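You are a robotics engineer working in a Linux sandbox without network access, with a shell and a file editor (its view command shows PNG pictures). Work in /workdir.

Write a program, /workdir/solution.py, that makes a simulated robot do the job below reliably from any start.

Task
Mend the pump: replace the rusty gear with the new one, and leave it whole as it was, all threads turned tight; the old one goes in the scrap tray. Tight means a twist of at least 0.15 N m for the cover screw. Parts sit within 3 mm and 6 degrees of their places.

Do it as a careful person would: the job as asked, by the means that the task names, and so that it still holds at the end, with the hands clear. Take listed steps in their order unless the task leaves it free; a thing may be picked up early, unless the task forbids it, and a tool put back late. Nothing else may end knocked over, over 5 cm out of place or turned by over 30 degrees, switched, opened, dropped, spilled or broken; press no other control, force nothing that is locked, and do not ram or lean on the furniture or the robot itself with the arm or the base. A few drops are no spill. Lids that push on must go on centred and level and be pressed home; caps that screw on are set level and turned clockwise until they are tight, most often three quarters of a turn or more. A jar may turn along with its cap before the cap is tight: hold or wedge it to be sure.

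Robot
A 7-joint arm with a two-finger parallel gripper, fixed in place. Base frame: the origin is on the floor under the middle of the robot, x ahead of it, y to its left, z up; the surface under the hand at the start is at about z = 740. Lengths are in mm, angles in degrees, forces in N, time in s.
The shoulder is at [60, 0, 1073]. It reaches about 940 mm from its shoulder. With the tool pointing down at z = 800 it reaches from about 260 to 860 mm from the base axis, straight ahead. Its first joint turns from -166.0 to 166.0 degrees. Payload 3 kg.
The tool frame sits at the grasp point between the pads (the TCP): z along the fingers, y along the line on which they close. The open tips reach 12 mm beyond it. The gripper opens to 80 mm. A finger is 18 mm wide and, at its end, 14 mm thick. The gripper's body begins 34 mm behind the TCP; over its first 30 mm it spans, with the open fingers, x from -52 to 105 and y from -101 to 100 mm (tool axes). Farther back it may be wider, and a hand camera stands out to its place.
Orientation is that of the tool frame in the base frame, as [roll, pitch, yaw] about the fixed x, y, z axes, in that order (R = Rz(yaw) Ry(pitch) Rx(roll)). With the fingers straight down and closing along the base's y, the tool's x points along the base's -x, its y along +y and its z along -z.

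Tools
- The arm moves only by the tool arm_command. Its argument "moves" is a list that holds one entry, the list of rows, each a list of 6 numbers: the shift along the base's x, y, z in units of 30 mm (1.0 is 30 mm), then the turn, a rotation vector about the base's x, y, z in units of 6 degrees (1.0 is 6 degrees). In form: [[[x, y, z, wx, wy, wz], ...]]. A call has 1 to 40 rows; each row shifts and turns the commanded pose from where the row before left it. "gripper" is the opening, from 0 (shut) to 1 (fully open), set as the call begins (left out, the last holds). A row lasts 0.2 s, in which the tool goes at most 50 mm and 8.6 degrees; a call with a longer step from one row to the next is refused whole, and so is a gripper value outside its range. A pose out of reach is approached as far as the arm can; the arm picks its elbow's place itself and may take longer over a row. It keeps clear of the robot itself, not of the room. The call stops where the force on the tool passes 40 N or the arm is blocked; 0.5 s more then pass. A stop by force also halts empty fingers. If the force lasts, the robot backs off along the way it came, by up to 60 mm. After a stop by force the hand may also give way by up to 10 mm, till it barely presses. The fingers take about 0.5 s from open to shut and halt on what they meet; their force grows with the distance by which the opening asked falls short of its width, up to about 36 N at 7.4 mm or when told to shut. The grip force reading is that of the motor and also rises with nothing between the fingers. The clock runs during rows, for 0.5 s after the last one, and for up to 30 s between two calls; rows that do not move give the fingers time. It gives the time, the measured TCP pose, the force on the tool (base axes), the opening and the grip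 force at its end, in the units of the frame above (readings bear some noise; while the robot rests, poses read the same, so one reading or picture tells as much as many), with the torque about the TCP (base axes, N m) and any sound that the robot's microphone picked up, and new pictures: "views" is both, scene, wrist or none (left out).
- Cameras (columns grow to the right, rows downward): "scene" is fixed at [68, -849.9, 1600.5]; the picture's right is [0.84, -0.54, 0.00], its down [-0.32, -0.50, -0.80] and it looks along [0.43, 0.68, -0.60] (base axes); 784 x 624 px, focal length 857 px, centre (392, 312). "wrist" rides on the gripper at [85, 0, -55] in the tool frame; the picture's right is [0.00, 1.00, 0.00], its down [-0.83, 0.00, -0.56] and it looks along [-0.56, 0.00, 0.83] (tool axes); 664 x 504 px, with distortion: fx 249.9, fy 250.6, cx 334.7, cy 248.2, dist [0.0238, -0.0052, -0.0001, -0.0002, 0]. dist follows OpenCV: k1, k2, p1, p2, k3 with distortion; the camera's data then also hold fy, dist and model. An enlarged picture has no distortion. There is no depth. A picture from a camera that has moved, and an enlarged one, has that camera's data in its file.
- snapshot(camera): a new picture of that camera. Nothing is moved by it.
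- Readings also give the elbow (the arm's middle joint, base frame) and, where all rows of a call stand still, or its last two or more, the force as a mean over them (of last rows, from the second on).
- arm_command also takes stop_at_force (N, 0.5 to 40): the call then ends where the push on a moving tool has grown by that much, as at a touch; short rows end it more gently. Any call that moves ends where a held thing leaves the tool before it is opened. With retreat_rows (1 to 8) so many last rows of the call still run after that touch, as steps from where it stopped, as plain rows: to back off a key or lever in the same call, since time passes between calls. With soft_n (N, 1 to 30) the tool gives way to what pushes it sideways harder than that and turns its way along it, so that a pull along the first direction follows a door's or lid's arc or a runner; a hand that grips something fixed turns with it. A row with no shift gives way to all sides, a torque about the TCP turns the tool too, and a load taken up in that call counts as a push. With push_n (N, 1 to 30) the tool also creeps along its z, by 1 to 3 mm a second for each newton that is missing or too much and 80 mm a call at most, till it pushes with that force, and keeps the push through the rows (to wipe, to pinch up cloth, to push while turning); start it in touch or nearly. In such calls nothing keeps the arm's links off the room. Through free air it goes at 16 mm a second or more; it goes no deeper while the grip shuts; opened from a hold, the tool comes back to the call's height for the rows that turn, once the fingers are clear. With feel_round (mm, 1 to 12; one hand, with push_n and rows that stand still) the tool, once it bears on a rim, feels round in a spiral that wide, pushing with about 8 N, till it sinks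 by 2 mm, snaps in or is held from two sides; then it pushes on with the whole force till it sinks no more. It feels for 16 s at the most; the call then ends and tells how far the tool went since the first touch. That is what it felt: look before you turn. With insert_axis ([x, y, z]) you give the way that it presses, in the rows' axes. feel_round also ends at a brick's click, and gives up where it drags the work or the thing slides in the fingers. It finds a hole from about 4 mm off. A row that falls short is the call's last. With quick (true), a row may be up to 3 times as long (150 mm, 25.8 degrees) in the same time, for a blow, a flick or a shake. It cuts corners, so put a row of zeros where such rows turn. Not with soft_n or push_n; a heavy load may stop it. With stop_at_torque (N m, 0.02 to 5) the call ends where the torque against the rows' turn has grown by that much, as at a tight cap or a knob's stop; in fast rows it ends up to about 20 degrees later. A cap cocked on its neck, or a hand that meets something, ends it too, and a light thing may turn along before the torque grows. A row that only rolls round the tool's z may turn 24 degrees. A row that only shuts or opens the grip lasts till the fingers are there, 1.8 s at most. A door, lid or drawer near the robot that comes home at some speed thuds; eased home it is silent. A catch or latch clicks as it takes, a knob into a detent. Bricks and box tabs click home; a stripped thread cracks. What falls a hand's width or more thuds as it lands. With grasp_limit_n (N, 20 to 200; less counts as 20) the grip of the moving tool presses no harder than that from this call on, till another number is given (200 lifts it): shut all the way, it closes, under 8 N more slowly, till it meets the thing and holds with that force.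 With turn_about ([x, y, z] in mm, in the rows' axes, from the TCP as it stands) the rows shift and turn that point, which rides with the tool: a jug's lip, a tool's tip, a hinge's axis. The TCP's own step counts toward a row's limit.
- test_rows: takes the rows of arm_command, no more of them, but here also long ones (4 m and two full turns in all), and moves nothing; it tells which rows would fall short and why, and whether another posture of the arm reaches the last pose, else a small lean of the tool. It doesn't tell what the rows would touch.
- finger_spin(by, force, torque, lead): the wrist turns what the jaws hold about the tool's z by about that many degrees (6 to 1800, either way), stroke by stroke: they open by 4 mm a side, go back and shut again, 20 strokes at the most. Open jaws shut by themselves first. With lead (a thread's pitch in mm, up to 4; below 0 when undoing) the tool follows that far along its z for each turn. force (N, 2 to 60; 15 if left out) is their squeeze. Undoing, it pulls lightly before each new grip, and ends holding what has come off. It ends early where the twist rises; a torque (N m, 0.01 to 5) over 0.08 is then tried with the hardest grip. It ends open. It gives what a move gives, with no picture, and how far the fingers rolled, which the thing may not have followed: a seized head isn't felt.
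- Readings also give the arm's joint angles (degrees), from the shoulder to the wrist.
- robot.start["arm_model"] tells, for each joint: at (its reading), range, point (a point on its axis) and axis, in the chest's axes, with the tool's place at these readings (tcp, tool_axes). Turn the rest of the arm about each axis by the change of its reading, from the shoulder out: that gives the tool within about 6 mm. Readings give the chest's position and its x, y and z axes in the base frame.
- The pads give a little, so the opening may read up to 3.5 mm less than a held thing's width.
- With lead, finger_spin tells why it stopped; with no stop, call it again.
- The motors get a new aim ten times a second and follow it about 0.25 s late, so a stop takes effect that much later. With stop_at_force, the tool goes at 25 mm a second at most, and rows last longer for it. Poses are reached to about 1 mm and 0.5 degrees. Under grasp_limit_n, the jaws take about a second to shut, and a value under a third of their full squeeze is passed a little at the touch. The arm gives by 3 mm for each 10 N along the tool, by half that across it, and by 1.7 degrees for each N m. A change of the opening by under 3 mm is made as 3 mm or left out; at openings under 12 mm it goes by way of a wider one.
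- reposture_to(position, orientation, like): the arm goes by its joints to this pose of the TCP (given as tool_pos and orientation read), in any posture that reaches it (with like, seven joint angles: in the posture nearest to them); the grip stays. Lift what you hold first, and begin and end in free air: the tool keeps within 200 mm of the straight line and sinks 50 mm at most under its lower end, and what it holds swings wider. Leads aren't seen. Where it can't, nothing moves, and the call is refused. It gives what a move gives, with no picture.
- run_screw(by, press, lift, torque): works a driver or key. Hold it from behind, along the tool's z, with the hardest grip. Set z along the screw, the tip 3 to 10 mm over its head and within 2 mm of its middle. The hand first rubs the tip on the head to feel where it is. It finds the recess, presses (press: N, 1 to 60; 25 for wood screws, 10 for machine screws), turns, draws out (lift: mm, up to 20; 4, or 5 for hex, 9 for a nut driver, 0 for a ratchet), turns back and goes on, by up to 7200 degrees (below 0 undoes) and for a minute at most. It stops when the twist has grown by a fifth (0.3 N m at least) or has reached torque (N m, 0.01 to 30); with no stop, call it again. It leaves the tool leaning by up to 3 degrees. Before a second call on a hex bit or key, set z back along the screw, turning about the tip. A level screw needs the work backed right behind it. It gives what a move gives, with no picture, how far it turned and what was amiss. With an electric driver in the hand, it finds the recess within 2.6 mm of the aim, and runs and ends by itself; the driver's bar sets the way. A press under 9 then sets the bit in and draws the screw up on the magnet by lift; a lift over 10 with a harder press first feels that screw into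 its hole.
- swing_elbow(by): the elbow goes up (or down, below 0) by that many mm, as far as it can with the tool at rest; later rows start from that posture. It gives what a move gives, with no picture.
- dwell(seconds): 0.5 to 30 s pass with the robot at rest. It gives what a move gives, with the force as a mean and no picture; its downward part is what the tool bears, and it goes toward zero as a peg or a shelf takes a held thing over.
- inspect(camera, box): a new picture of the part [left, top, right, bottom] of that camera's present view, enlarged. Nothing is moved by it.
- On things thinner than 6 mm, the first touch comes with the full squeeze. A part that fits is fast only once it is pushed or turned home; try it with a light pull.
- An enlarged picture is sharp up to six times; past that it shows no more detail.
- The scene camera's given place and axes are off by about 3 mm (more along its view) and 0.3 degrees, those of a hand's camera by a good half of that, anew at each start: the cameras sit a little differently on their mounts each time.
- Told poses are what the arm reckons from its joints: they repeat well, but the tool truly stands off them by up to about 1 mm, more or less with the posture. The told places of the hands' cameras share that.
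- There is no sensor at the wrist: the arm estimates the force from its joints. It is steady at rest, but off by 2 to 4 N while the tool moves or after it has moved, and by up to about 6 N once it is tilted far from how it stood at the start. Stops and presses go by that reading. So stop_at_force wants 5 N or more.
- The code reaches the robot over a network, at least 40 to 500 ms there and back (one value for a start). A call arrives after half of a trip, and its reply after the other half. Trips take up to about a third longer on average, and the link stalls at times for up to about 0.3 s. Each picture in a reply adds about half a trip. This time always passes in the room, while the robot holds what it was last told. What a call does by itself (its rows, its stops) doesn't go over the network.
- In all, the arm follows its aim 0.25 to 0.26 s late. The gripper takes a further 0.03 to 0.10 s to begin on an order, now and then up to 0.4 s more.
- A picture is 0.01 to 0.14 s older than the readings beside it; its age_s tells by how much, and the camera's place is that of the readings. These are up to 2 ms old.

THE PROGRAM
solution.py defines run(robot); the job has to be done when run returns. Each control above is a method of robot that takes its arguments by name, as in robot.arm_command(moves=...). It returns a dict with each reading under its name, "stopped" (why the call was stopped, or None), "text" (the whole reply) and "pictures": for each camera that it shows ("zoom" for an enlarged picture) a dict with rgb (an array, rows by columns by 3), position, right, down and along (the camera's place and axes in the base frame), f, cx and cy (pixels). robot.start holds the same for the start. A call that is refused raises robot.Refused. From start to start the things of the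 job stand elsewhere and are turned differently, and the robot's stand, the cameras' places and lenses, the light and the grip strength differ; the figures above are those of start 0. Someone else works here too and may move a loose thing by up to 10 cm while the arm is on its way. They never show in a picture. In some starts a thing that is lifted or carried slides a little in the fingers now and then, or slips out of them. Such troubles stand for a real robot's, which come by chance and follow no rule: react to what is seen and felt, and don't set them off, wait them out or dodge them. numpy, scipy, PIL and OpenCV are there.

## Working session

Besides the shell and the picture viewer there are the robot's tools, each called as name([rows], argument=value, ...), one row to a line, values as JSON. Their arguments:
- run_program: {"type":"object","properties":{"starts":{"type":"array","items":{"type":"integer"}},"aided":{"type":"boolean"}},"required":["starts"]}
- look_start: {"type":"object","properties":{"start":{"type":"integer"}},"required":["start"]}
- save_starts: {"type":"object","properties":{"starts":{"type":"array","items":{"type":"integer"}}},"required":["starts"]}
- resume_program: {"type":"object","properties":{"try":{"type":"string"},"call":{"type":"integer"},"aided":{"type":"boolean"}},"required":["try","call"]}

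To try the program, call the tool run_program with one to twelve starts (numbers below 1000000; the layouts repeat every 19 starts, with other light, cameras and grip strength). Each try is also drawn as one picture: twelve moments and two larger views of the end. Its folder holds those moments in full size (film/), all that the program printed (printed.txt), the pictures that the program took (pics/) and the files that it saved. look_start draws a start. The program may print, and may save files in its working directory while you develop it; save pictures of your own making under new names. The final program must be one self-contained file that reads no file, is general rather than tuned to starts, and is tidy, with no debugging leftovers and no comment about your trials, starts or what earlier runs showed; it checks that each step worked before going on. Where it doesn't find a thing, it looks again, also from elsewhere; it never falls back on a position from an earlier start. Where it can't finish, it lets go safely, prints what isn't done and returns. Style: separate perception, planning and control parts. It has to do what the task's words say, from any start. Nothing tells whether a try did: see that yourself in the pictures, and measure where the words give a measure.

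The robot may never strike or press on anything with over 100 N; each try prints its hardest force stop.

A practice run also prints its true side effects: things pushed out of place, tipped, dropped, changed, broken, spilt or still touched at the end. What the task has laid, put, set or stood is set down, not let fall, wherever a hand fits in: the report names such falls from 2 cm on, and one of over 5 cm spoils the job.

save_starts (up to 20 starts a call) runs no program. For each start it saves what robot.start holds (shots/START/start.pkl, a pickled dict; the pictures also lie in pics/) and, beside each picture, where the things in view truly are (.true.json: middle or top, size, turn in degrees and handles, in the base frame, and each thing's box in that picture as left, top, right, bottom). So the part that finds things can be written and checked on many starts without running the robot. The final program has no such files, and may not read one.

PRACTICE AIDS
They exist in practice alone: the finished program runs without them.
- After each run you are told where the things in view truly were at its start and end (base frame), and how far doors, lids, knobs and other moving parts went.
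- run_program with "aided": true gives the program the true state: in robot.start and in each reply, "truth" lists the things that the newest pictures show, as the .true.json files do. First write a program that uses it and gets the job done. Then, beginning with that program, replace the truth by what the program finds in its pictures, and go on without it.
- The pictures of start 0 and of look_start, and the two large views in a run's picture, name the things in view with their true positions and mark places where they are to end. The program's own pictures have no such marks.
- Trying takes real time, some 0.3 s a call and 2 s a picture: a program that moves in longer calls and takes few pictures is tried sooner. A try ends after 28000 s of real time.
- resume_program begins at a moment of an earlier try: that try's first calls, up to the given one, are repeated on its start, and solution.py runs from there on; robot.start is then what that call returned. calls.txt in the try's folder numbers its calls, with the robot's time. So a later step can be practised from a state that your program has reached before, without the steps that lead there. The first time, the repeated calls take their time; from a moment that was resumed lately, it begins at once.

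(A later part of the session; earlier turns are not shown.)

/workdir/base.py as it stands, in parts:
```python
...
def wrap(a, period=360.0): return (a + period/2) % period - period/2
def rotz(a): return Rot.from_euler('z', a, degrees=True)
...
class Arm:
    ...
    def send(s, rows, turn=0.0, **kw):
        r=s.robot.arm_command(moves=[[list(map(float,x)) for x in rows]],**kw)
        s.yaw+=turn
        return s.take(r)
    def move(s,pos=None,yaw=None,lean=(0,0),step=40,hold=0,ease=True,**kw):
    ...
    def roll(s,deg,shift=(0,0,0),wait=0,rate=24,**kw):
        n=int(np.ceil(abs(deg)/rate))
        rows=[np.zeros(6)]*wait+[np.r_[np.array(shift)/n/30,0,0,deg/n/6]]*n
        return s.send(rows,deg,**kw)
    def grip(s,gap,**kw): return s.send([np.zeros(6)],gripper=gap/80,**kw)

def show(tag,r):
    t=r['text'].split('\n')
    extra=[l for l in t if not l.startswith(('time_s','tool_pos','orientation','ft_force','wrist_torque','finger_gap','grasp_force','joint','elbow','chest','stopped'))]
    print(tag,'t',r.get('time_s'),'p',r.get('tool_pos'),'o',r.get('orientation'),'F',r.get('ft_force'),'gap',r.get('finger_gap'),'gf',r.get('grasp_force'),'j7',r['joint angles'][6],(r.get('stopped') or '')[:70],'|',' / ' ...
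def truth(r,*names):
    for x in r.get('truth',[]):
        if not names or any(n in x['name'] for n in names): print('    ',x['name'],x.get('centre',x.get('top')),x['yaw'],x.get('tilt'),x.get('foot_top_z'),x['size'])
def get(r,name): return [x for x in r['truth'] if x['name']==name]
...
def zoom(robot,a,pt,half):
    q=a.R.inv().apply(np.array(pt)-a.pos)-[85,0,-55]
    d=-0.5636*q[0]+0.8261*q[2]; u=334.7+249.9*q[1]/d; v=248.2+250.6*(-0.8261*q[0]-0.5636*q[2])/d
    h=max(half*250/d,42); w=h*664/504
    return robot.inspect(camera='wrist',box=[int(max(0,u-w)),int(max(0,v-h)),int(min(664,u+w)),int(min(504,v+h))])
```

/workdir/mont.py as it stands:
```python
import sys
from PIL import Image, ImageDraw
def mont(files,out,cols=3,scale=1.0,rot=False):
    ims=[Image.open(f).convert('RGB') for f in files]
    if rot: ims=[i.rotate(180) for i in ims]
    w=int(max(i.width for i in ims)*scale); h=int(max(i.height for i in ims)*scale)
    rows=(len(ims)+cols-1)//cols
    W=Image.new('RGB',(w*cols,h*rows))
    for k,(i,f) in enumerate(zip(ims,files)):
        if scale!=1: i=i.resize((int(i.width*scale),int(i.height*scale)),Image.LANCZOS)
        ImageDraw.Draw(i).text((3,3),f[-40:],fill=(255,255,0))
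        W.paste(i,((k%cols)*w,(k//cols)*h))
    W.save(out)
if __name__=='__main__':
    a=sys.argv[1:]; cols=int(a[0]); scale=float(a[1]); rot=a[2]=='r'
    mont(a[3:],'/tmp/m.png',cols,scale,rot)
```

View /tmp/m.png

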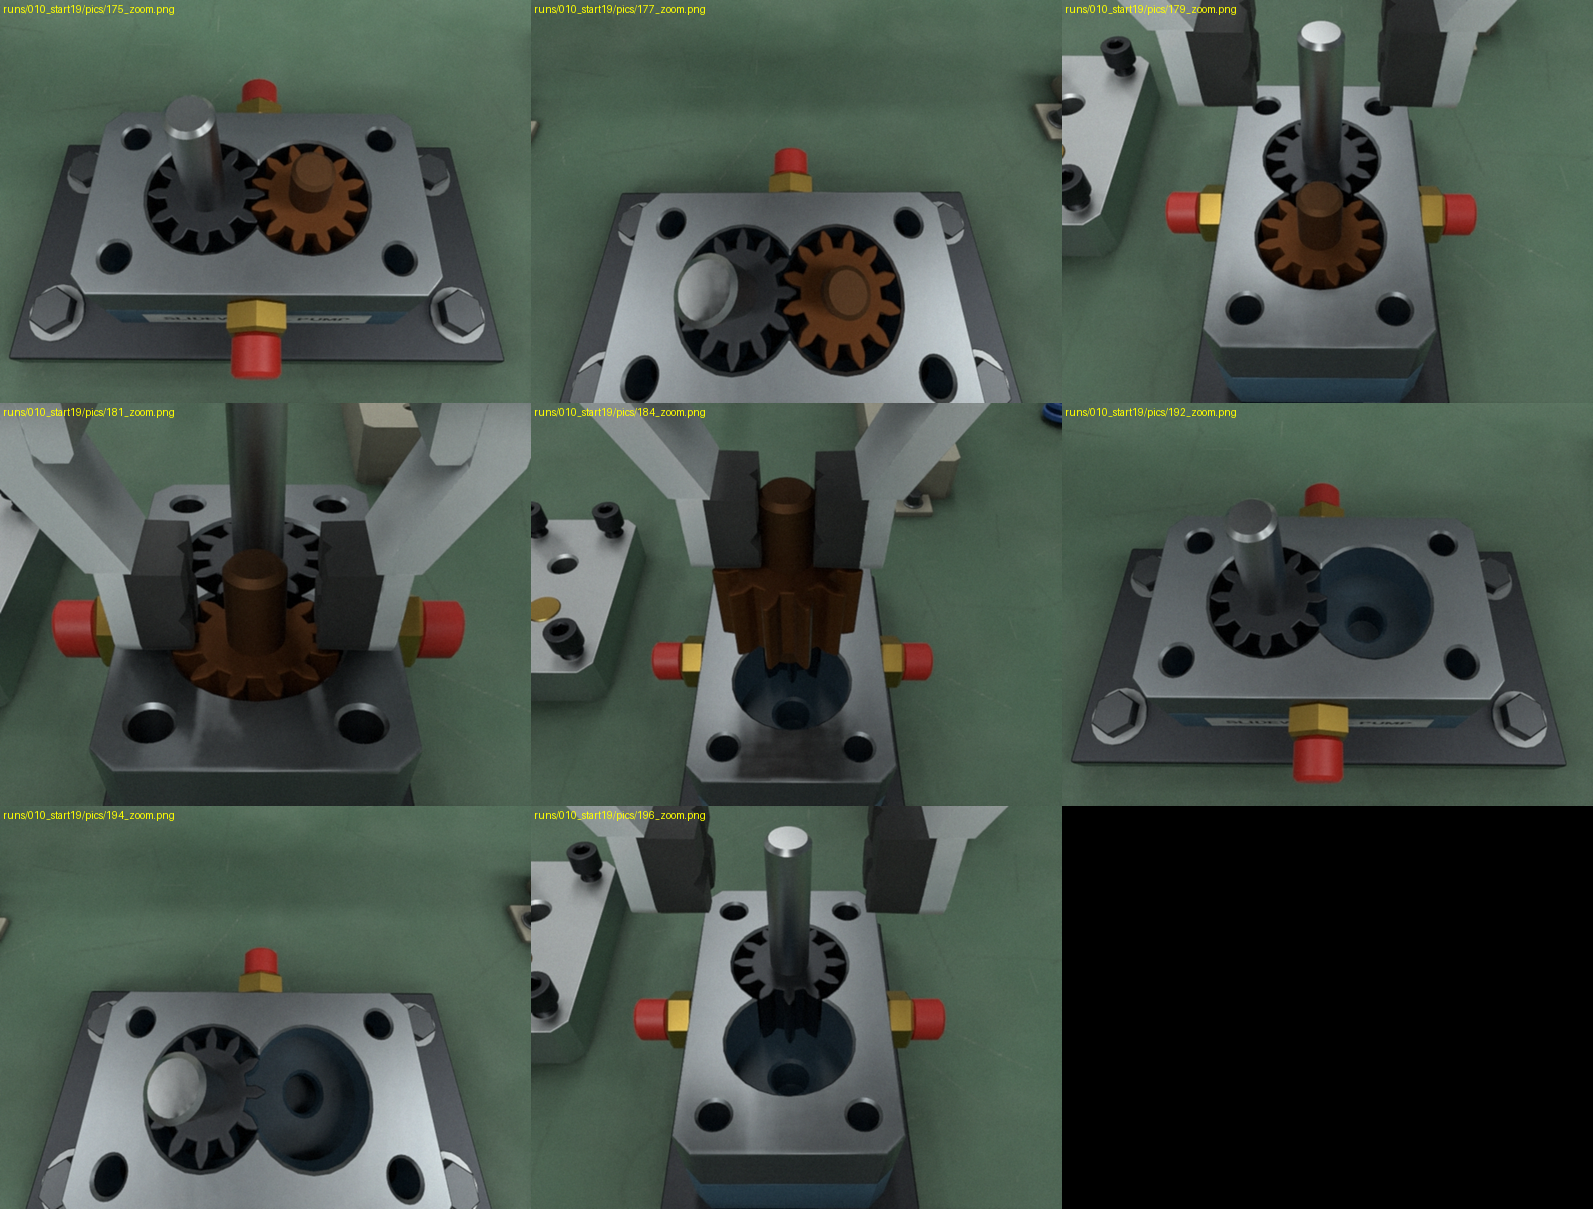

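```bash
cd /workdir; tail -3 runs/010_start19/calls.txt; cat base.py > solution.py; cat >> solution.py <<'EOF'
def run(robot):
    a=Arm(robot)
    r=a.move(views='both')
    th=0
    C=np.array([607.8,50.4,0])
    P=lambda x,y,z: C+rotz(th).apply([x,y,z])
    a.yaw=th+90+wrap(a.yaw-th-90)
    g=get(r,'new gear')[0]; G=np.array(g['centre']); G[2]=0
    yaw=90+wrap(g['yaw']+75,30)
    r=a.move(G+[0,0,850],yaw,gripper=40/80,views='wrist'); zoom(robot,a,G+[0,0,770],40)
    r=a.move(G+[0,0,786],step=15); zoom(robot,a,G+[0,0,770],40)
    r=a.grip(0); show('grip',r)
    r=a.move(G+[0,0,850],views='wrist'); truth(r,'gear'); zoom(robot,a,a.pos-[0,0,25],40)
    def st(r):
        d=get(r,'drive gear')[0]; n=get(r,'new gear')[0]
        return 'drv',d['yaw'],'new',n['centre'],n['yaw'],n['tilt'],'rel',wrap(n['yaw']+d['yaw']-15,30)
    for dx,dy,dph in [(0,0,0),(0,0,4),(0,0,8),(0,0,12),(0,0,15),(1,0,0),(2,0,0),(0,-1,0),(0,-2,0),(0,1,0),(0,2,0),(3,0,0)]:
        r=a.move(P(dx,-15+dy,845),90,views='wrist')
        d=get(r,'drive gear')[0]; n=get(r,'new gear')[0]
        y=90+wrap(15-d['yaw']-n['yaw']+dph,30)
        r=a.move(P(dx,-15+dy,830),y)
        r=a.move(P(dx,-15+dy,803),step=4,ease=False,stop_at_force=8,views='wrist')
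        print((dx,dy,dph),'z',a.pos-P(0,-15,0),'F',r['ft_force'],bool(r['stopped']),st(r),r['finger_gap'])
        r=a.move(a.pos+[0,0,40],step=10)
EOF
```

```text
161 300.8 s inspect
162 304.9 s arm_command
163 305.1 s inspect
```

resume_program(try="010_start19", call=163, aided=true)

```text
start 19: the program ran to its end; ended at 382 s after 56 calls; force stops 0; side effects: pump idler is still touched; picture: runs/011_start19/film.png
truly, at the start (base frame, mm): drive gear middle [608.0, 65.0, 795.0], turned -90.0 degrees; new gear middle [559.0, -94.0, 764.0], turned 97.0 degrees; pump cover middle [608.0, 50.0, 800.0], turned -90.0 degrees; cover screw middle [589.0, 89.0, 801.0], turned -90.0 degrees; cover screw middle [627.0, 89.0, 801.0], turned -90.0 degrees; cover screw middle [589.0, 11.0, 801.0], turned -90.0 degrees; cover screw middle [627.0, 11.0, 801.0], turned -90.0 degrees; pump scrap top [538.0, -220.0, 744.0], turned -90.0 degrees; scrap tray middle [538.0, -220.0, 752.0], turned -90.0 degrees
truly, at the end (base frame, mm): drive gear middle [608.0, 65.0, 795.0], turned -98.0 degrees; new gear middle [611.0, 35.0, 842.0], turned 112.0 degrees; pump cover middle [499.0, 111.0, 750.0], turned -90.0 degrees; cover screw middle [479.0, 150.0, 756.0], turned 7.0 degrees; cover screw middle [517.0, 150.0, 756.0], turned 0.0 degrees; cover screw middle [480.0, 72.0, 756.0], turned -23.0 degrees; cover screw middle [518.0, 72.0, 756.0], turned -48.0 degrees; rusty gear middle [539.0, -220.0, 768.0], turned -75.0 degrees; pump scrap top [538.0, -220.0, 744.0], turned -90.0 degrees; scrap tray middle [538.0, -220.0, 752.0], turned -90.0 degrees; leaflet middle [945.0, -8.0, 873.0], turned -93.0 degrees; die spring middle [803.0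, 310.0, 765.0], turned -84.0 degrees; yellow hex key middle [558.0, 410.0, 805.0], turned -90.0 degrees
grip t 311.2 p [559.4, -93.4, 785.9] o [179.7, 0.0, -98.1] F [1.4, 0.7, 1.0] gap 11.5 gf 29.4 j7 -62.8  | mean force: [1.37, 0.75, 0.75]
     drive gear [608.0, 66.0, 795.0] -90.0 0 [758.0, 832.0] [35.0, 35.0, 74.0]
     new gear [558.0, -95.0, 828.0] 97.0 0 [804.0, 852.0] [35.0, 35.0, 48.0]
     rusty gear [539.0, -220.0, 768.0] -75.0 0 [744.0, 792.0] [35.0, 35.0, 48.0]
(0, 0, 0) z [0.000e+00 3.000e-01 8.041e+02] F [-0.2, 1.3, 3.7] False ('drv', -90.0, 'new', [608.0, 35.0, 782.0], 105.0, 0, 'rel', 0.0) 11.5
(0, 0, 4) z [ 2.000e-01 -2.000e-01  8.041e+02] F [-1.4, 2.4, 4.5] False ('drv', -91.0, 'new', [608.0, 35.0, 782.0], 110.0, 0, 'rel', 4.0) 11.5
(0, 0, 8) z [-2.000e-01 -2.000e-01  8.222e+02] F [-0.6, 0.9, -0.7] True ('drv', -97.0, 'new', [607.0, 35.0, 800.0], 114.0, 1, 'rel', 2.0) 11.5
(0, 0, 12) z [6.000e-01 4.000e-01 8.227e+02] F [-0.1, -0.9, -0.5] True ('drv', -98.0, 'new', [608.0, 36.0, 801.0], 94.0, 3, 'rel', 11.0) 11.5
(0, 0, 15) z [ 8.000e-01 -1.000e-01  8.226e+02] F [0.6, -0.9, 1.6] True ('drv', -98.0, 'new', [608.0, 36.0, 801.0], 98.0, 4, 'rel', -15.0) 11.5
(1, 0, 0) z [ 1.700e+00 -1.000e-01  8.235e+02] F [0.4, 1.2, -1.8] True ('drv', -98.0, 'new', [609.0, 36.0, 801.0], 113.0, 4, 'rel', 0.0) 11.5
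(2, 0, 0) z [ 1.50e+00 -1.00e-01  8.23e+02] F [-1.4, 2.1, 1.5] True ('drv', -98.0, 'new', [609.0, 36.0, 801.0], 113.0, 3, 'rel', 0.0) 11.5
(0, -1, 0) z [ 4.000e-01 -1.000e+00  8.126e+02] F [-1.3, 2.9, 0.2] True ('drv', -98.0, 'new', [608.0, 34.0, 791.0], 112.0, 2, 'rel', -1.0) 11.5
(0, -2, 0) z [ 2.000e-01 -7.000e-01  8.037e+02] F [1.9, 3.3, 1.0] False ('drv', -98.0, 'new', [608.0, 35.0, 782.0], 112.0, 2, 'rel', -1.0) 11.5
(0, 1, 0) z [2.000e-01 4.000e-01 8.216e+02] F [-1.3, 0.5, -0.7] True ('drv', -98.0, 'new', [608.0, 36.0, 800.0], 112.0, 1, 'rel', -1.0) 11.5
(0, 2, 0) z [7.000e-01 2.200e+00 8.233e+02] F [-0.7, 1.4, -0.6] True ('drv', -98.0, 'new', [608.0, 38.0, 802.0], 113.0, 2, 'rel', 0.0) 11.5
(3, 0, 0) z [ 2.700e+00 -5.000e-01  8.237e+02] F [-1.7, 1.0, 1.7] True ('drv', -98.0, 'new', [610.0, 35.0, 802.0], 112.0, 2, 'rel', -1.0) 11.5
```

```bash
cd /workdir; sed -n '163,174p' runs/011_start19/calls.txt; cat base.py > solution.py; cat >> solution.py <<'EOF'
def run(robot):
    np.set_printoptions(precision=1,suppress=True)
    a=Arm(robot)
    r=a.move(views='wrist')
    th=0
    C=np.array([607.8,50.4,0])
    P=lambda x,y,z: C+rotz(th).apply([x,y,z])
    a.yaw=th+90+wrap(a.yaw-th-90)
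    def st(r):
        d=get(r,'drive gear')[0]; n=get(r,'new gear')[0]
        return 'drv',d['yaw'],'new',n['centre'],n['yaw'],n['tilt'],'rel',wrap(n['yaw']+d['yaw']-15,30)
    for dx,dy,dph in [(1,0,0),(0,1,0),(0,-1,0),(0,0,8),(2,0,0),(0,-2,0),(0,2,0),(-1.5,1.5,5),(0,0,12),(0,0,15)]:
        r=a.move(P(dx,-15+dy,845),90,views='wrist')
        d=get(r,'drive gear')[0]; n=get(r,'new gear')[0]
        y=90+wrap(15-d['yaw']-n['yaw']+dph,30)
        r=a.move(P(dx,-15+dy,826),y); t0=r['time_s']; p0=a.pos-P(0,-15,0)
        r=a.send([np.zeros(6)]*5,push_n=8,feel_round=3,views='wrist')
        print((dx,dy,dph),p0,'->',a.pos-P(0,-15,0),'F',r['ft_force'],round(r['time_s']-t0,1),r['stopped'],st(r),r['finger_gap'])
        print('      ',r['text'].split('\n')[-1][:200])
        r=a.move([a.pos[0],a.pos[1],845],step=10)
EOF
```

```text
163 305.1 s inspect
164 306.0 s arm_command
165 307.9 s arm_command
166 308.1 s inspect
167 310.1 s arm_command
168 310.2 s inspect
169 311.2 s arm_command
170 312.5 s arm_command
171 312.6 s inspect
172 314.5 s arm_command
173 315.3 s arm_command
174 317.3 s arm_command
```

resume_program(try="011_start19", call=171, aided=true)

```text
start 19: the program ran to its end; ended at 431 s after 41 calls; force stops 0; side effects: pump idler is still touched; picture: runs/012_start19/film.png
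truly, at the start (base frame, mm): drive gear middle [608.0, 65.0, 795.0], turned -90.0 degrees; new gear middle [559.0, -94.0, 764.0], turned 97.0 degrees; pump cover middle [608.0, 50.0, 800.0], turned -90.0 degrees; cover screw middle [589.0, 89.0, 801.0], turned -90.0 degrees; cover screw middle [627.0, 89.0, 801.0], turned -90.0 degrees; cover screw middle [589.0, 11.0, 801.0], turned -90.0 degrees; cover screw middle [627.0, 11.0, 801.0], turned -90.0 degrees; pump scrap top [538.0, -220.0, 744.0], turned -90.0 degrees; scrap tray middle [538.0, -220.0, 752.0], turned -90.0 degrees
truly, at the end (base frame, mm): drive gear middle [608.0, 65.0, 795.0], turned -120.0 degrees; new gear middle [608.0, 36.0, 825.0], turned 107.0 degrees; pump cover middle [499.0, 111.0, 750.0], turned -90.0 degrees; cover screw middle [479.0, 150.0, 756.0], turned 7.0 degrees; cover screw middle [517.0, 150.0, 756.0], turned 0.0 degrees; cover screw middle [480.0, 72.0, 756.0], turned -23.0 degrees; cover screw middle [518.0, 72.0, 756.0], turned -48.0 degrees; rusty gear middle [539.0, -220.0, 768.0], turned -75.0 degrees; pump scrap top [538.0, -220.0, 744.0], turned -90.0 degrees; scrap tray middle [538.0, -220.0, 752.0], turned -90.0 degrees; leaflet middle [945.0, -8.0, 873.0], turned -93.0 degrees; die spring middle [803.0, 310.0, 765.0], turned -84.0 degrees; yellow hex key middle [558.0, 410.0, 805.0], turned -90.0 degrees
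 now the measured one ('drv', -94.0, 'new', [608.0, 35.0, 782.0], 113.0, 0, 'rel', 4.0) 11.5
       stopped in row 5: it sank and bears again, or is held from two sides; the commanded pose is now the measured one
(2, 0, 0) [  2.3   0.1 826.1] -> [  0.5  -0.2 802.3] F [1.4, 2.0, 1.4] 3.8 stopped in row 5: it sank and bears again, or is held from two sides; the commanded pose is now the measured one ('drv', -94.0, 'new', [608.0, 35.0, 782.0], 109.0, 0, 'rel', 0.0) 11.5
       stopped in row 5: it sank and bears again, or is held from two sides; the commanded pose is now the measured one
(0, -2, 0) [ -0.3  -1.5 826. ] -> [  0.7   0.  802.7] F [-0.1, 1.7, 1.6] 7.5 stopped in row 5: it sank and bears again, or is held from two sides; the commanded pose is now the measured one ('drv', -94.0, 'new', [608.0, 35.0, 782.0], 109.0, 1, 'rel', 0.0) 11.5
       stopped in row 5: it sank and bears again, or is held from two sides; the commanded pose is now the measured one
(0, 2, 0) [ -0.1   2.2 826.3] -> [  0.1   0.4 802.5] F [0.1, 2.0, 3.9] 3.8 stopped in row 5: it sank and bears again, or is held from two sides; the commanded pose is now the measured one ('drv', -94.0, 'new', [608.0, 35.0, 782.0], 109.0, 1, 'rel', 0.0) 11.5
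       stopped in row 5: it sank and bears again, or is held from two sides; the commanded pose is now the measured one
(-1.5, 1.5, 5) [ -1.8   1.2 826.1] -> [  0.5   0.6 802.5] F [-0.2, 0.8, 1.3] 4.7 stopped in row 5: it sank and bears again, or is held from two sides; the commanded pose is now the measured one ('drv', -97.0, 'new', [608.0, 35.0, 782.0], 114.0, 1, 'rel', 2.0) 11.5
       stopped in row 5: it sank and bears again, or is held from two sides; the commanded pose is now the measured one
(0, 0, 12) [  0.2   0.4 825.4] -> [  0.5  -0.4 802.5] F [0.0, 0.4, 2.3] 7.4 stopped in row 5: it sank and bears again, or is held from two sides; the commanded pose is now the measured one ('drv', -105.0, 'new', [608.0, 35.0, 782.0], 94.0, 0, 'rel', 4.0) 11.5
       stopped in row 5: it sank and bears again, or is held from two sides; the commanded pose is now the measured one
(0, 0, 15) [  0.3   1.7 824.8] -> [  0.5   0.8 802.5] F [-0.1, 1.1, -0.6] 7.6 stopped in row 5: it sank and bears again, or is held from two sides; the commanded pose is now the measured one ('drv', -120.0, 'new', [608.0, 36.0, 782.0], 107.0, 1, 'rel', 2.0) 11.5
       stopped in row 5: it sank and bears again, or is held from two sides; the commanded pose is now the measured one
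```

```bash
cd /workdir; grep '^(' runs/012_start19/printed.txt | sed 's/stopped in row 5: it sank and bears again, or is held from two sides; the commanded pose is now the measured one/SANK/' | cut -c1-220; cat runs/012_start19/calls.txt | sed -n '170,180p'; cat base.py > solution.py; cat >> solution.py <<'EOF'
def run(robot):
    np.set_printoptions(precision=1,suppress=True)
    a=Arm(robot)
    th=0
    C=np.array([607.8,50.4,0])
    P=lambda x,y,z: C+rotz(th).apply([x,y,z])
    a.yaw=th+90+wrap(a.yaw-th-90)
    a.grip(24)
    r=a.move(P(0,-15,860),views='wrist'); truth(r,'gear'); zoom(robot,a,P(0,0,790),50)
    c=np.array(get(r,'pump cover')[0]['centre']); c[2]=0
    r=a.move(c+[0,0,860],90,gripper=72/80,views='wrist'); zoom(robot,a,c+[0,0,760],70)
    r=a.move(c+[0,0,756.5],step=20);  zoom(robot,a,c+[0,0,760],70)
    a.grip(0)
    r=a.move(c+[0,0,866],views='wrist'); truth(r,'cover'); zoom(robot,a,a.pos,70)
    r=a.move(P(0,0,866),views='wrist'); truth(r,'cover'); zoom(robot,a,a.pos,70)
    def st(r):
        n=get(r,'pump cover')[0]
        return n['centre'],n['yaw'],n['tilt'],[s['centre'][2] for s in get(r,'cover screw')]
    for dx,dy,dph in [(0,0,0),(1,0,0),(0,1,0),(0,-1,0),(0,0,2),(2,0,0),(0,-2,0),(-1.5,1.5,-2),(0,0,4),(0,0,0)]:
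        r=a.move(P(dx,dy,851),90+dph); t0=r['time_s']; p0=a.pos-P(0,0,0)
        for k in range(3):
            r=a.send([np.zeros(6)]*5,push_n=8,feel_round=3,views='wrist')
            print((dx,dy,dph),p0,'->',a.pos-P(0,0,0),round(a.yaw,1),'F',r['ft_force'],round(r['time_s']-t0,1),(r['stopped'] or '')[16:50],st(r),r['finger_gap'])
            if a.pos[2]<807: break
        if k<9: r=a.move([a.pos[0],a.pos[1],855],step=10,lean=a.lean,stop_at_force=20)
        if r['stopped']: show('lift',r)
EOF
```

```text
(1, 0, 0) [  1.2  -0.2 826.3] -> [ -0.4  -1.3 804.3] F [1.4, 2.6, 0.6] 8.3 SANK ('drv', -90.0, 'new', [608.0, 34.0, 782.0], 105.0, 2, 'rel', 0.0) 11.5
(0, 1, 0) [  0.2   1.8 825.8] -> [  0.5   0.1 802.4] F [0.7, 1.0, 8.8] 19.2 None ('drv', -90.0, 'new', [608.0, 35.0, 782.0], 105.0, 0, 'rel', 0.0) 11.5
(0, -1, 0) [ -0.1  -0.7 825.4] -> [ -0.6  -0.5 802.5] F [0.1, 0.2, 2.1] 7.4 SANK ('drv', -90.0, 'new', [608.0, 35.0, 782.0], 105.0, 2, 'rel', 0.0) 11.5
(0, 0, 8) [  0.3  -0.4 825.7] -> [  0.6  -0.2 802.5] F [-0.5, 1.6, 3.0] 5.6 SANK ('drv', -94.0, 'new', [608.0, 35.0, 782.0], 113.0, 0, 'rel', 4.0) 11.5
(2, 0, 0) [  2.3   0.1 826.1] -> [  0.5  -0.2 802.3] F [1.4, 2.0, 1.4] 3.8 SANK ('drv', -94.0, 'new', [608.0, 35.0, 782.0], 109.0, 0, 'rel', 0.0) 11.5
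(0, -2, 0) [ -0.3  -1.5 826. ] -> [  0.7   0.  802.7] F [-0.1, 1.7, 1.6] 7.5 SANK ('drv', -94.0, 'new', [608.0, 35.0, 782.0], 109.0, 1, 'rel', 0.0) 11.5
(0, 2, 0) [ -0.1   2.2 826.3] -> [  0.1   0.4 802.5] F [0.1, 2.0, 3.9] 3.8 SANK ('drv', -94.0, 'new', [608.0, 35.0, 782.0], 109.0, 1, 'rel', 0.0) 11.5
(-1.5, 1.5, 5) [ -1.8   1.2 826.1] -> [  0.5   0.6 802.5] F [-0.2, 0.8, 1.3] 4.7 SANK ('drv', -97.0, 'new', [608.0, 35.0, 782.0], 114.0, 1, 'rel', 2.0) 11.5
(0, 0, 12) [  0.2   0.4 825.4] -> [  0.5  -0.4 802.5] F [0.0, 0.4, 2.3] 7.4 SANK ('drv', -105.0, 'new', [608.0, 35.0, 782.0], 94.0, 0, 'rel', 4.0) 11.5
(0, 0, 15) [  0.3   1.7 824.8] -> [  0.5   0.8 802.5] F [-0.1, 1.1, -0.6] 7.6 SANK ('drv', -120.0, 'new', [608.0, 36.0, 782.0], 107.0, 1, 'rel', 2.0) 11.5
170 312.5 s arm_command
171 312.6 s inspect
172 313.5 s arm_command
173 315.3 s arm_command
174 316.1 s arm_command
175 324.4 s arm_command
176 326.5 s arm_command
177 327.3 s arm_command
178 328.1 s arm_command
179 347.3 s arm_command
180 349.4 s arm_command
```

resume_program(try="012_start19", call=175, aided=true)

```text
start 19: the program ran to its end; ended at 646 s after 60 calls; force stops 17, the hardest at 40 N; side effects: none; picture: runs/013_start19/film.png
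truly, at the start (base frame, mm): drive gear middle [608.0, 65.0, 795.0], turned -90.0 degrees; new gear middle [559.0, -94.0, 764.0], turned 97.0 degrees; pump cover middle [608.0, 50.0, 800.0], turned -90.0 degrees; cover screw middle [589.0, 89.0, 801.0], turned -90.0 degrees; cover screw middle [627.0, 89.0, 801.0], turned -90.0 degrees; cover screw middle [589.0, 11.0, 801.0], turned -90.0 degrees; cover screw middle [627.0, 11.0, 801.0], turned -90.0 degrees; pump scrap top [538.0, -220.0, 744.0], turned -90.0 degrees; scrap tray middle [538.0, -220.0, 752.0], turned -90.0 degrees
truly, at the end (base frame, mm): drive gear middle [608.0, 66.0, 795.0], turned -80.0 degrees; new gear middle [608.0, 35.0, 782.0], turned 98.0 degrees; pump cover middle [608.0, 51.0, 800.0], turned -90.0 degrees; cover screw middle [589.0, 89.0, 806.0], turned 7.0 degrees; cover screw middle [627.0, 89.0, 806.0], turned 0.0 degrees; cover screw middle [589.0, 11.0, 806.0], turned -23.0 degrees; cover screw middle [627.0, 11.0, 806.0], turned -56.0 degrees; rusty gear middle [539.0, -220.0, 768.0], turned -75.0 degrees; pump scrap top [538.0, -220.0, 744.0], turned -90.0 degrees; scrap tray middle [538.0, -220.0, 752.0], turned -90.0 degrees; leaflet middle [945.0, -8.0, 873.0], turned -93.0 degrees; die spring middle [803.0, 310.0, 765.0], turned -84.0 degrees; yellow hex key middle [558.0, 410.0, 805.0], turned -90.0 degrees
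.0, 0, [806.0, 806.0, 806.0, 806.0]) 0.0
(2, 0, 0) [  1.9   0.6 851.6] -> [  0.3  -1.7 823.1] 90.2 F [1.7, 1.7, 2.6] 11.7 : the force on the tool passed its ([608.0, 50.0, 800.0], -90.0, 0, [806.0, 806.0, 806.0, 806.0]) 0.0
(2, 0, 0) [  1.9   0.6 851.6] -> [ -1.6  -2.1 823.1] 90.0 F [-0.4, 1.4, 2.2] 15.6 : the force on the tool passed its ([608.0, 50.0, 800.0], -90.0, 0, [806.0, 806.0, 806.0, 806.0]) 0.0
(0, -2, 0) [ -0.2  -2.5 851. ] -> [ -2.6   0.5 823.3] 90.0 F [0.3, -0.6, 1.6] 5.8 : the force on the tool passed its ([608.0, 50.0, 800.0], -90.0, 0, [806.0, 806.0, 806.0, 806.0]) 0.0
(0, -2, 0) [ -0.2  -2.5 851. ] -> [ -5.6   2.  822.9] 89.2 F [-1.9, -9.8, 11.1] 22.8  ([608.0, 51.0, 801.0], -90.0, 1, [806.0, 806.0, 806.0, 806.0]) 0.0
(0, -2, 0) [ -0.2  -2.5 851. ] -> [ -5.6   0.9 822.4] 89.4 F [-6.8, 1.0, 14.0] 39.7  ([608.0, 50.0, 800.0], -90.0, 0, [806.0, 806.0, 806.0, 806.0]) 0.0
(-1.5, 1.5, -2) [ -1.2   1.2 851.6] -> [ -2.3   0.6 823.1] 86.6 F [0.6, 1.8, 1.0] 12.3 : the force on the tool passed its ([608.0, 50.0, 800.0], -90.0, 0, [806.0, 806.0, 806.0, 806.0]) 0.0
(-1.5, 1.5, -2) [ -1.2   1.2 851.6] -> [ -4.7   1.6 822.8] 90.2 F [2.5, -8.9, 11.1] 29.3  ([608.0, 51.0, 801.0], -90.0, 0, [806.0, 806.0, 806.0, 806.0]) 0.0
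(-1.5, 1.5, -2) [ -1.2   1.2 851.6] -> [ -5.1   1.2 822.5] 87.8 F [-2.8, 1.1, 12.5] 46.2  ([608.0, 50.0, 800.0], -90.0, 0, [806.0, 806.0, 806.0, 806.0]) 0.0
(0, 0, 4) [  0.    0.  850.8] -> [ -0.2  -0.5 823.3] 94.1 F [-0.1, 0.7, 1.9] 2.6 : the force on the tool passed its ([608.0, 51.0, 800.0], -90.0, 0, [806.0, 806.0, 806.0, 806.0]) 0.0
(0, 0, 4) [  0.    0.  850.8] -> [  0.6  -0.8 823.2] 94.1 F [-1.4, -0.2, 4.1] 7.6 : the force on the tool passed its ([608.0, 50.0, 800.0], -90.0, 0, [806.0, 806.0, 806.0, 806.0]) 0.0
(0, 0, 4) [  0.    0.  850.8] -> [ -1.4   0.1 823.2] 93.1 F [-0.8, 1.0, 2.4] 22.8 : the force on the tool passed its ([608.0, 50.0, 800.0], -90.0, 0, [806.0, 806.0, 806.0, 806.0]) 0.0
(0, 0, 0) [ -0.1   0.4 851.2] -> [  0.7   0.5 822.9] 89.9 F [-0.3, 1.4, 1.3] 3.7 : the force on the tool passed its ([608.0, 51.0, 800.0], -90.0, 0, [806.0, 806.0, 806.0, 806.0]) 0.0
(0, 0, 0) [ -0.1   0.4 851.2] -> [  1.7  -2.4 823.1] 89.8 F [-1.4, 2.2, 2.4] 9.7 : the force on the tool passed its ([609.0, 50.0, 800.0], -90.0, 0, [806.0, 806.0, 806.0, 806.0]) 0.0
(0, 0, 0) [ -0.1   0.4 851.2] -> [ -0.1   0.4 822.9] 89.8 F [0.3, 1.0, 1.7] 19.9 : the force on the tool passed its ([608.0, 51.0, 800.0], -90.0, 0, [806.0, 806.0, 806.0, 806.0]) 0.0
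```

```bash
cd /workdir; head -40 runs/013_start19/printed.txt | cut -c1-230; sed -n '175,200p' runs/013_start19/calls.txt; python3 mont.py 3 0.8 r $(ls runs/013_start19/pics/*zoom.png | tail -5)
```

```text
     drive gear [608.0, 66.0, 795.0] -90.0 0 [758.0, 832.0] [35.0, 35.0, 74.0]
     new gear [608.0, 35.0, 782.0] 105.0 0 [758.0, 806.0] [35.0, 35.0, 48.0]
     rusty gear [539.0, -220.0, 768.0] -75.0 0 [744.0, 792.0] [35.0, 35.0, 48.0]
     pump cover [499.0, 111.0, 860.0] -90.0 0 [849.0, 870.0] [100.0, 58.0, 21.0]
     cover screw [480.0, 150.0, 861.0] 7.0 0 [844.0, 877.0] [13.0, 13.0, 33.0]
     cover screw [518.0, 149.0, 861.0] 0.0 0 [844.0, 877.0] [13.0, 13.0, 33.0]
     cover screw [480.0, 71.0, 861.0] -24.0 0 [844.0, 877.0] [13.0, 13.0, 33.0]
     cover screw [518.0, 71.0, 861.0] -49.0 0 [844.0, 877.0] [13.0, 13.0, 33.0]
     pump cover [608.0, 51.0, 860.0] -90.0 0 [849.0, 870.0] [100.0, 58.0, 21.0]
     cover screw [589.0, 90.0, 861.0] 7.0 0 [844.0, 877.0] [13.0, 13.0, 33.0]
     cover screw [627.0, 89.0, 861.0] 0.0 0 [844.0, 877.0] [13.0, 13.0, 33.0]
     cover screw [590.0, 11.0, 861.0] -24.0 0 [844.0, 877.0] [13.0, 13.0, 33.0]
     cover screw [628.0, 11.0, 861.0] -49.0 0 [844.0, 877.0] [13.0, 13.0, 33.0]
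(0, 0, 0) [ -0.1   0.6 851.2] -> [ -0.1  -0.7 806.9] 90.6 F [0.3, 1.2, -1.2] 9.3 : it sank and bears again, or is h ([608.0, 50.0, 801.0], -89.0, 0, [806.0, 806.0, 806.0, 806.0]) 58.0
lift t 347.7 p [607.6, 49.9, 812.4] o [-179.7, -0.2, -89.4] F [2.1, 2.7, -1.3] gap 58.0 gf 29.4 j7 -58.0 stopped in row 4: the force on the tool changed by as much as was aske | 
(1, 0, 0) [  0.2  -0.4 850.8] -> [  0.7   0.3 823.2] 90.1 F [-0.6, -0.2, 0.9] 7.4 : the force on the tool passed its ([608.0, 51.0, 800.0], -90.0, 0, [806.0, 806.0, 806.0, 806.0]) 0.0
(1, 0, 0) [  0.2  -0.4 850.8] -> [  3.2  -0.2 823.1] 90.1 F [-2.8, 1.6, 2.4] 15.9 : the force on the tool passed its ([608.0, 51.0, 800.0], -90.0, 0, [806.0, 806.0, 806.0, 806.0]) 0.0
(1, 0, 0) [  0.2  -0.4 850.8] -> [  4.8   0.7 822.3] 88.5 F [1.0, 0.3, 8.9] 33.2  ([608.0, 50.0, 800.0], -90.0, 0, [806.0, 806.0, 806.0, 806.0]) 0.0
(0, 1, 0) [ -0.5   1.  851.3] -> [ -4.9   0.1 822.4] 89.5 F [0.5, 6.5, 6.4] 19.4  ([608.0, 50.0, 800.0], -90.0, 0, [806.0, 806.0, 806.0, 806.0]) 0.0
(0, 1, 0) [ -0.5   1.  851.3] -> [ -4.1   1.4 822.5] 90.0 F [-10.7, -7.4, 15.1] 36.2  ([609.0, 51.0, 801.0], -89.0, 0, [806.0, 806.0, 806.0, 806.0]) 0.0
(0, 1, 0) [ -0.5   1.  851.3] -> [ -5.6   1.3 822.5] 88.9 F [2.6, 1.5, 5.8] 53.1  ([608.0, 51.0, 800.0], -90.0, 0, [806.0, 806.0, 806.0, 806.0]) 0.0
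(0, -1, 0) [  0.5  -0.3 850.9] -> [  0.7  -1.  823.2] 90.2 F [1.2, 1.5, 1.1] 2.7 : the force on the tool passed its ([608.0, 51.0, 800.0], -90.0, 0, [806.0, 806.0, 806.0, 806.0]) 0.0
(0, -1, 0) [  0.5  -0.3 850.9] -> [ -1.5   0.6 823.2] 90.3 F [1.2, 0.4, 3.3] 6.2 : the force on the tool passed its ([608.0, 51.0, 800.0], -90.0, 0, [806.0, 806.0, 806.0, 806.0]) 0.0
(0, -1, 0) [  0.5  -0.3 850.9] -> [ -8.2  -3.3 822.7] 87.1 F [-0.5, 0.8, 7.9] 18.3  ([608.0, 50.0, 800.0], -90.0, 0, [806.0, 806.0, 806.0, 806.0]) 0.0
(0, 0, 2) [ -0.1   0.5 851.5] -> [  2.1  -0.2 823.1] 91.8 F [0.9, 1.2, 0.8] 7.6 : the force on the tool passed its ([608.0, 50.0, 800.0], -90.0, 0, [806.0, 806.0, 806.0, 806.0]) 0.0
(0, 0, 2) [ -0.1   0.5 851.5] -> [  0.1  -0.4 823.2] 91.7 F [-1.0, 2.1, 1.5] 11.5 : the force on the tool passed its ([608.0, 50.0, 800.0], -90.0, 0, [806.0, 806.0, 806.0, 806.0]) 0.0
(0, 0, 2) [ -0.1   0.5 851.5] -> [ -7.6  -5.6 823.1] 91.2 F [2.1, -2.1, 9.2] 22.5  ([608.0, 50.0, 800.0], -90.0, 0, [806.0, 806.0, 806.0, 806.0]) 0.0
(2, 0, 0) [  1.9   0.6 851.6] -> [  3.6  -1.1 823.2] 90.2 F [0.1, 1.2, 3.0] 7.8 : the force on the tool passed its ([608.0, 50.0, 800.0], -90.0, 0, [806.0, 806.0, 806.0, 806.0]) 0.0
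(2, 0, 0) [  1.9   0.6 851.6] -> [  0.3  -1.7 823.1] 90.2 F [1.7, 1.7, 2.6] 11.7 : the force on the tool passed its ([608.0, 50.0, 800.0], -90.0, 0, [806.0, 806.0, 806.0, 806.0]) 0.0
(2, 0, 0) [  1.9   0.6 851.6] -> [ -1.6  -2.1 823.1] 90.0 F [-0.4, 1.4, 2.2] 15.6 : the force on the tool passed its ([608.0, 50.0, 800.0], -90.0, 0, [806.0, 806.0, 806.0, 806.0]) 0.0
(0, -2, 0) [ -0.2  -2.5 851. ] -> [ -2.6   0.5 823.3] 90.0 F [0.3, -0.6, 1.6] 5.8 : the force on the tool passed its ([608.0, 50.0, 800.0], -90.0, 0, [806.0, 806.0, 806.0, 806.0]) 0.0
(0, -2, 0) [ -0.2  -2.5 851. ] -> [ -5.6   2.  822.9] 89.2 F [-1.9, -9.8, 11.1] 22.8  ([608.0, 51.0, 801.0], -90.0, 1, [806.0, 806.0, 806.0, 806.0]) 0.0
(0, -2, 0) [ -0.2  -2.5 851. ] -> [ -5.6   0.9 822.4] 89.4 F [-6.8, 1.0, 14.0] 39.7  ([608.0, 50.0, 800.0], -90.0, 0, [806.0, 806.0, 806.0, 806.0]) 0.0
(-1.5, 1.5, -2) [ -1.2   1.2 851.6] -> [ -2.3   0.6 823.1] 86.6 F [0.6, 1.8, 1.0] 12.3 : the force on the tool passed its ([608.0, 50.0, 800.0], -90.0, 0, [806.0, 806.0, 806.0, 806.0]) 0.0
(-1.5, 1.5, -2) [ -1.2   1.2 851.6] -> [ -4.7   1.6 822.8] 90.2 F [2.5, -8.9, 11.1] 29.3  ([608.0, 51.0, 801.0], -90.0, 0, [806.0, 806.0, 806.0, 806.0]) 0.0
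(-1.5, 1.5, -2) [ -1.2   1.2 851.6] -> [ -5.1   1.2 822.5] 87.8 F [-2.8, 1.1, 12.5] 46.2  ([608.0, 50.0, 800.0], -90.0, 0, [806.0, 806.0, 806.0, 806.0]) 0.0
(0, 0, 4) [  0.    0.  850.8] -> [ -0.2  -0.5 823.3] 94.1 F [-0.1, 0.7, 1.9] 2.6 : the force on the tool passed its ([608.0, 51.0, 800.0], -90.0, 0, [806.0, 806.0, 806.0, 806.0]) 0.0
(0, 0, 4) [  0.    0.  850.8] -> [  0.6  -0.8 823.2] 94.1 F [-1.4, -0.2, 4.1] 7.6 : the force on the tool passed its ([608.0, 50.0, 800.0], -90.0, 0, [806.0, 806.0, 806.0, 806.0]) 0.0
(0, 0, 4) [  0.    0.  850.8] -> [ -1.4   0.1 823.2] 93.1 F [-0.8, 1.0, 2.4] 22.8 : the force on the tool passed its ([608.0, 50.0, 800.0], -90.0, 0, [806.0, 806.0, 806.0, 806.0]) 0.0
(0, 0, 0) [ -0.1   0.4 851.2] -> [  0.7   0.5 822.9] 89.9 F [-0.3, 1.4, 1.3] 3.7 : the force on the tool passed its ([608.0, 51.0, 800.0], -90.0, 0, [806.0, 806.0, 806.0, 806.0]) 0.0
175 324.4 s arm_command
176 325.5 s arm_command
177 326.7 s arm_command
178 326.9 s inspect
179 328.5 s arm_command
180 328.6 s inspect
181 330.9 s arm_command
182 331.0 s inspect
183 332.5 s arm_command
184 334.1 s arm_command
185 334.3 s inspect
186 335.9 s arm_command
187 336.1 s inspect
188 336.9 s arm_command
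189 346.2 s arm_command
190 347.7 s arm_command
191 348.9 s arm_command
192 356.3 s arm_command
193 364.8 s arm_command
194 382.1 s arm_command
195 384.2 s arm_command
196 385.0 s arm_command
197 404.4 s arm_command
198 421.2 s arm_command
199 438.1 s arm_command
200 440.3 s arm_command
```

View /tmp/m.png

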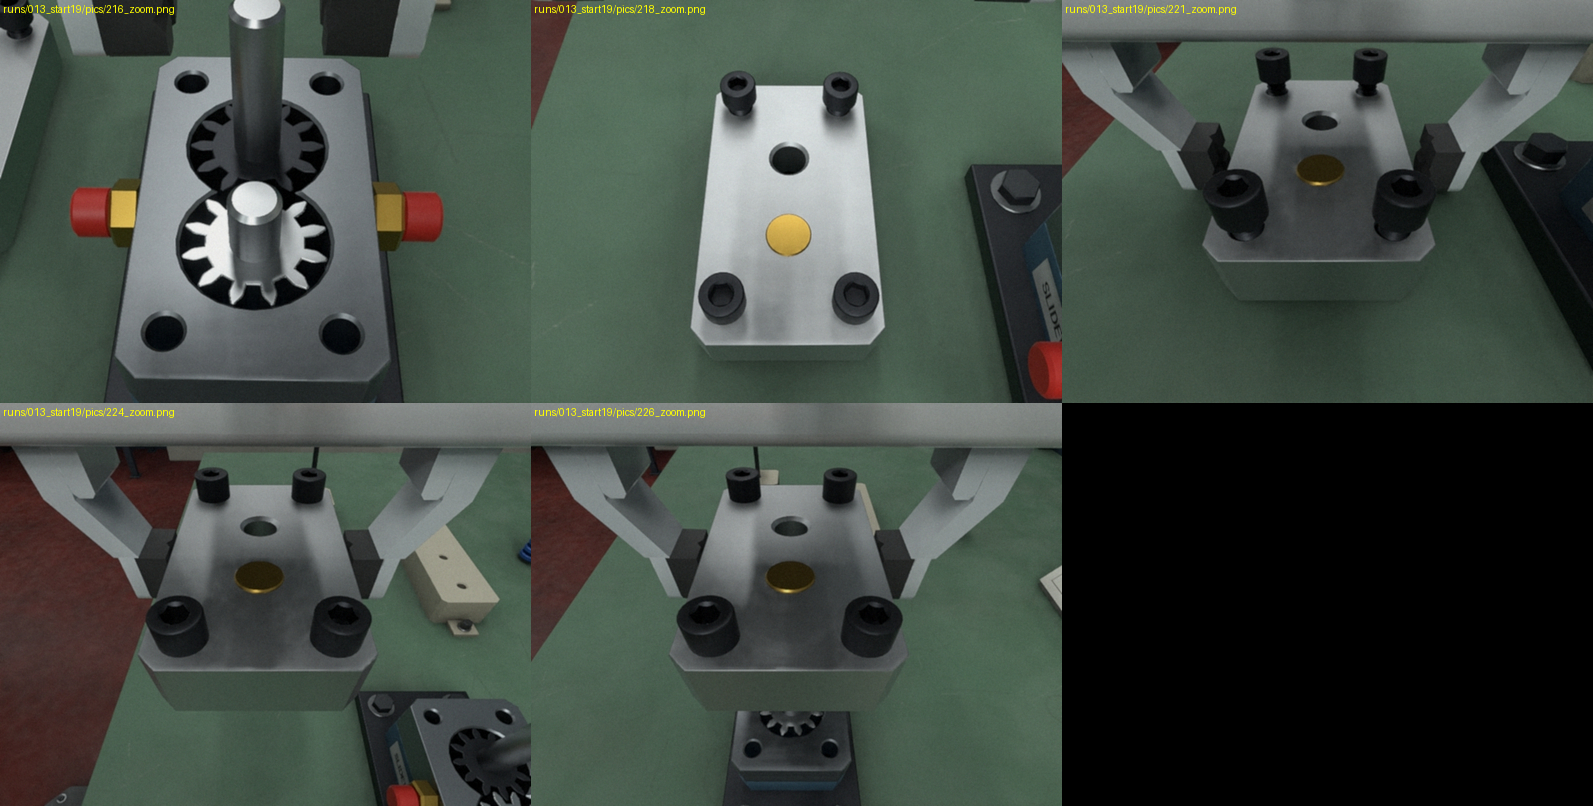

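```bash
cd /workdir; cat base.py > solution.py; cat >> solution.py <<'EOF'
def run(robot):
    np.set_printoptions(precision=2,suppress=True)
    a=Arm(robot)
    th=0
    C=np.array([607.8,50.4,0])
    P=lambda x,y,z: C+rotz(th).apply([x,y,z])
    a.yaw=th+90+wrap(a.yaw-th-90)
    a.grip(72)
    r=a.move(P(0,0,870),views='wrist'); truth(r,'cover'); zoom(robot,a,P(0,0,810),60)
    def scr(r,c):
        s=min(get(r,'cover screw'),key=lambda x:np.linalg.norm(np.array(x['centre'])-c)); return s['yaw'],s['centre'][2]
    for sx,sy,span in [(-19,-39,290),(19,-39,290),(-19,39,110),(19,39,110)]:
        c=P(sx,sy,801)
        az=np.degrees(np.arctan2(c[1],c[0]))
        if span>200: mid=az+45
        else:
            mid=th+np.degrees(np.arctan2(15-sy,0-sx)); mid=az+45+wrap(mid-az-45,180)
        a.move(P(sx,sy,850),mid+span/2,gripper=18/80)
        out=[]
        for k in range(int(2200/span)):
            a.move(P(sx,sy,824.5),mid+span/2,step=10)
            r=a.roll(-span,shift=(0,0,-span/360*1.25*(k<1700/span)),wait=2,gripper=0)
            out.append((scr(r,c),r['wrist_torque'][2],r['ft_force'][2],r['finger_gap']))
            r=a.roll(span,wait=2,gripper=18/80)
            out[-1]+=(r['wrist_torque'][2],)
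        print(sx,sy,r['time_s']); print(*out,sep='\n')
        a.move(P(sx,sy,850))
    r=a.move(P(0,0,870),90,views='wrist'); truth(r,'cover'); zoom(robot,a,P(0,0,810),60)
EOF
```

```text
(no output)
```

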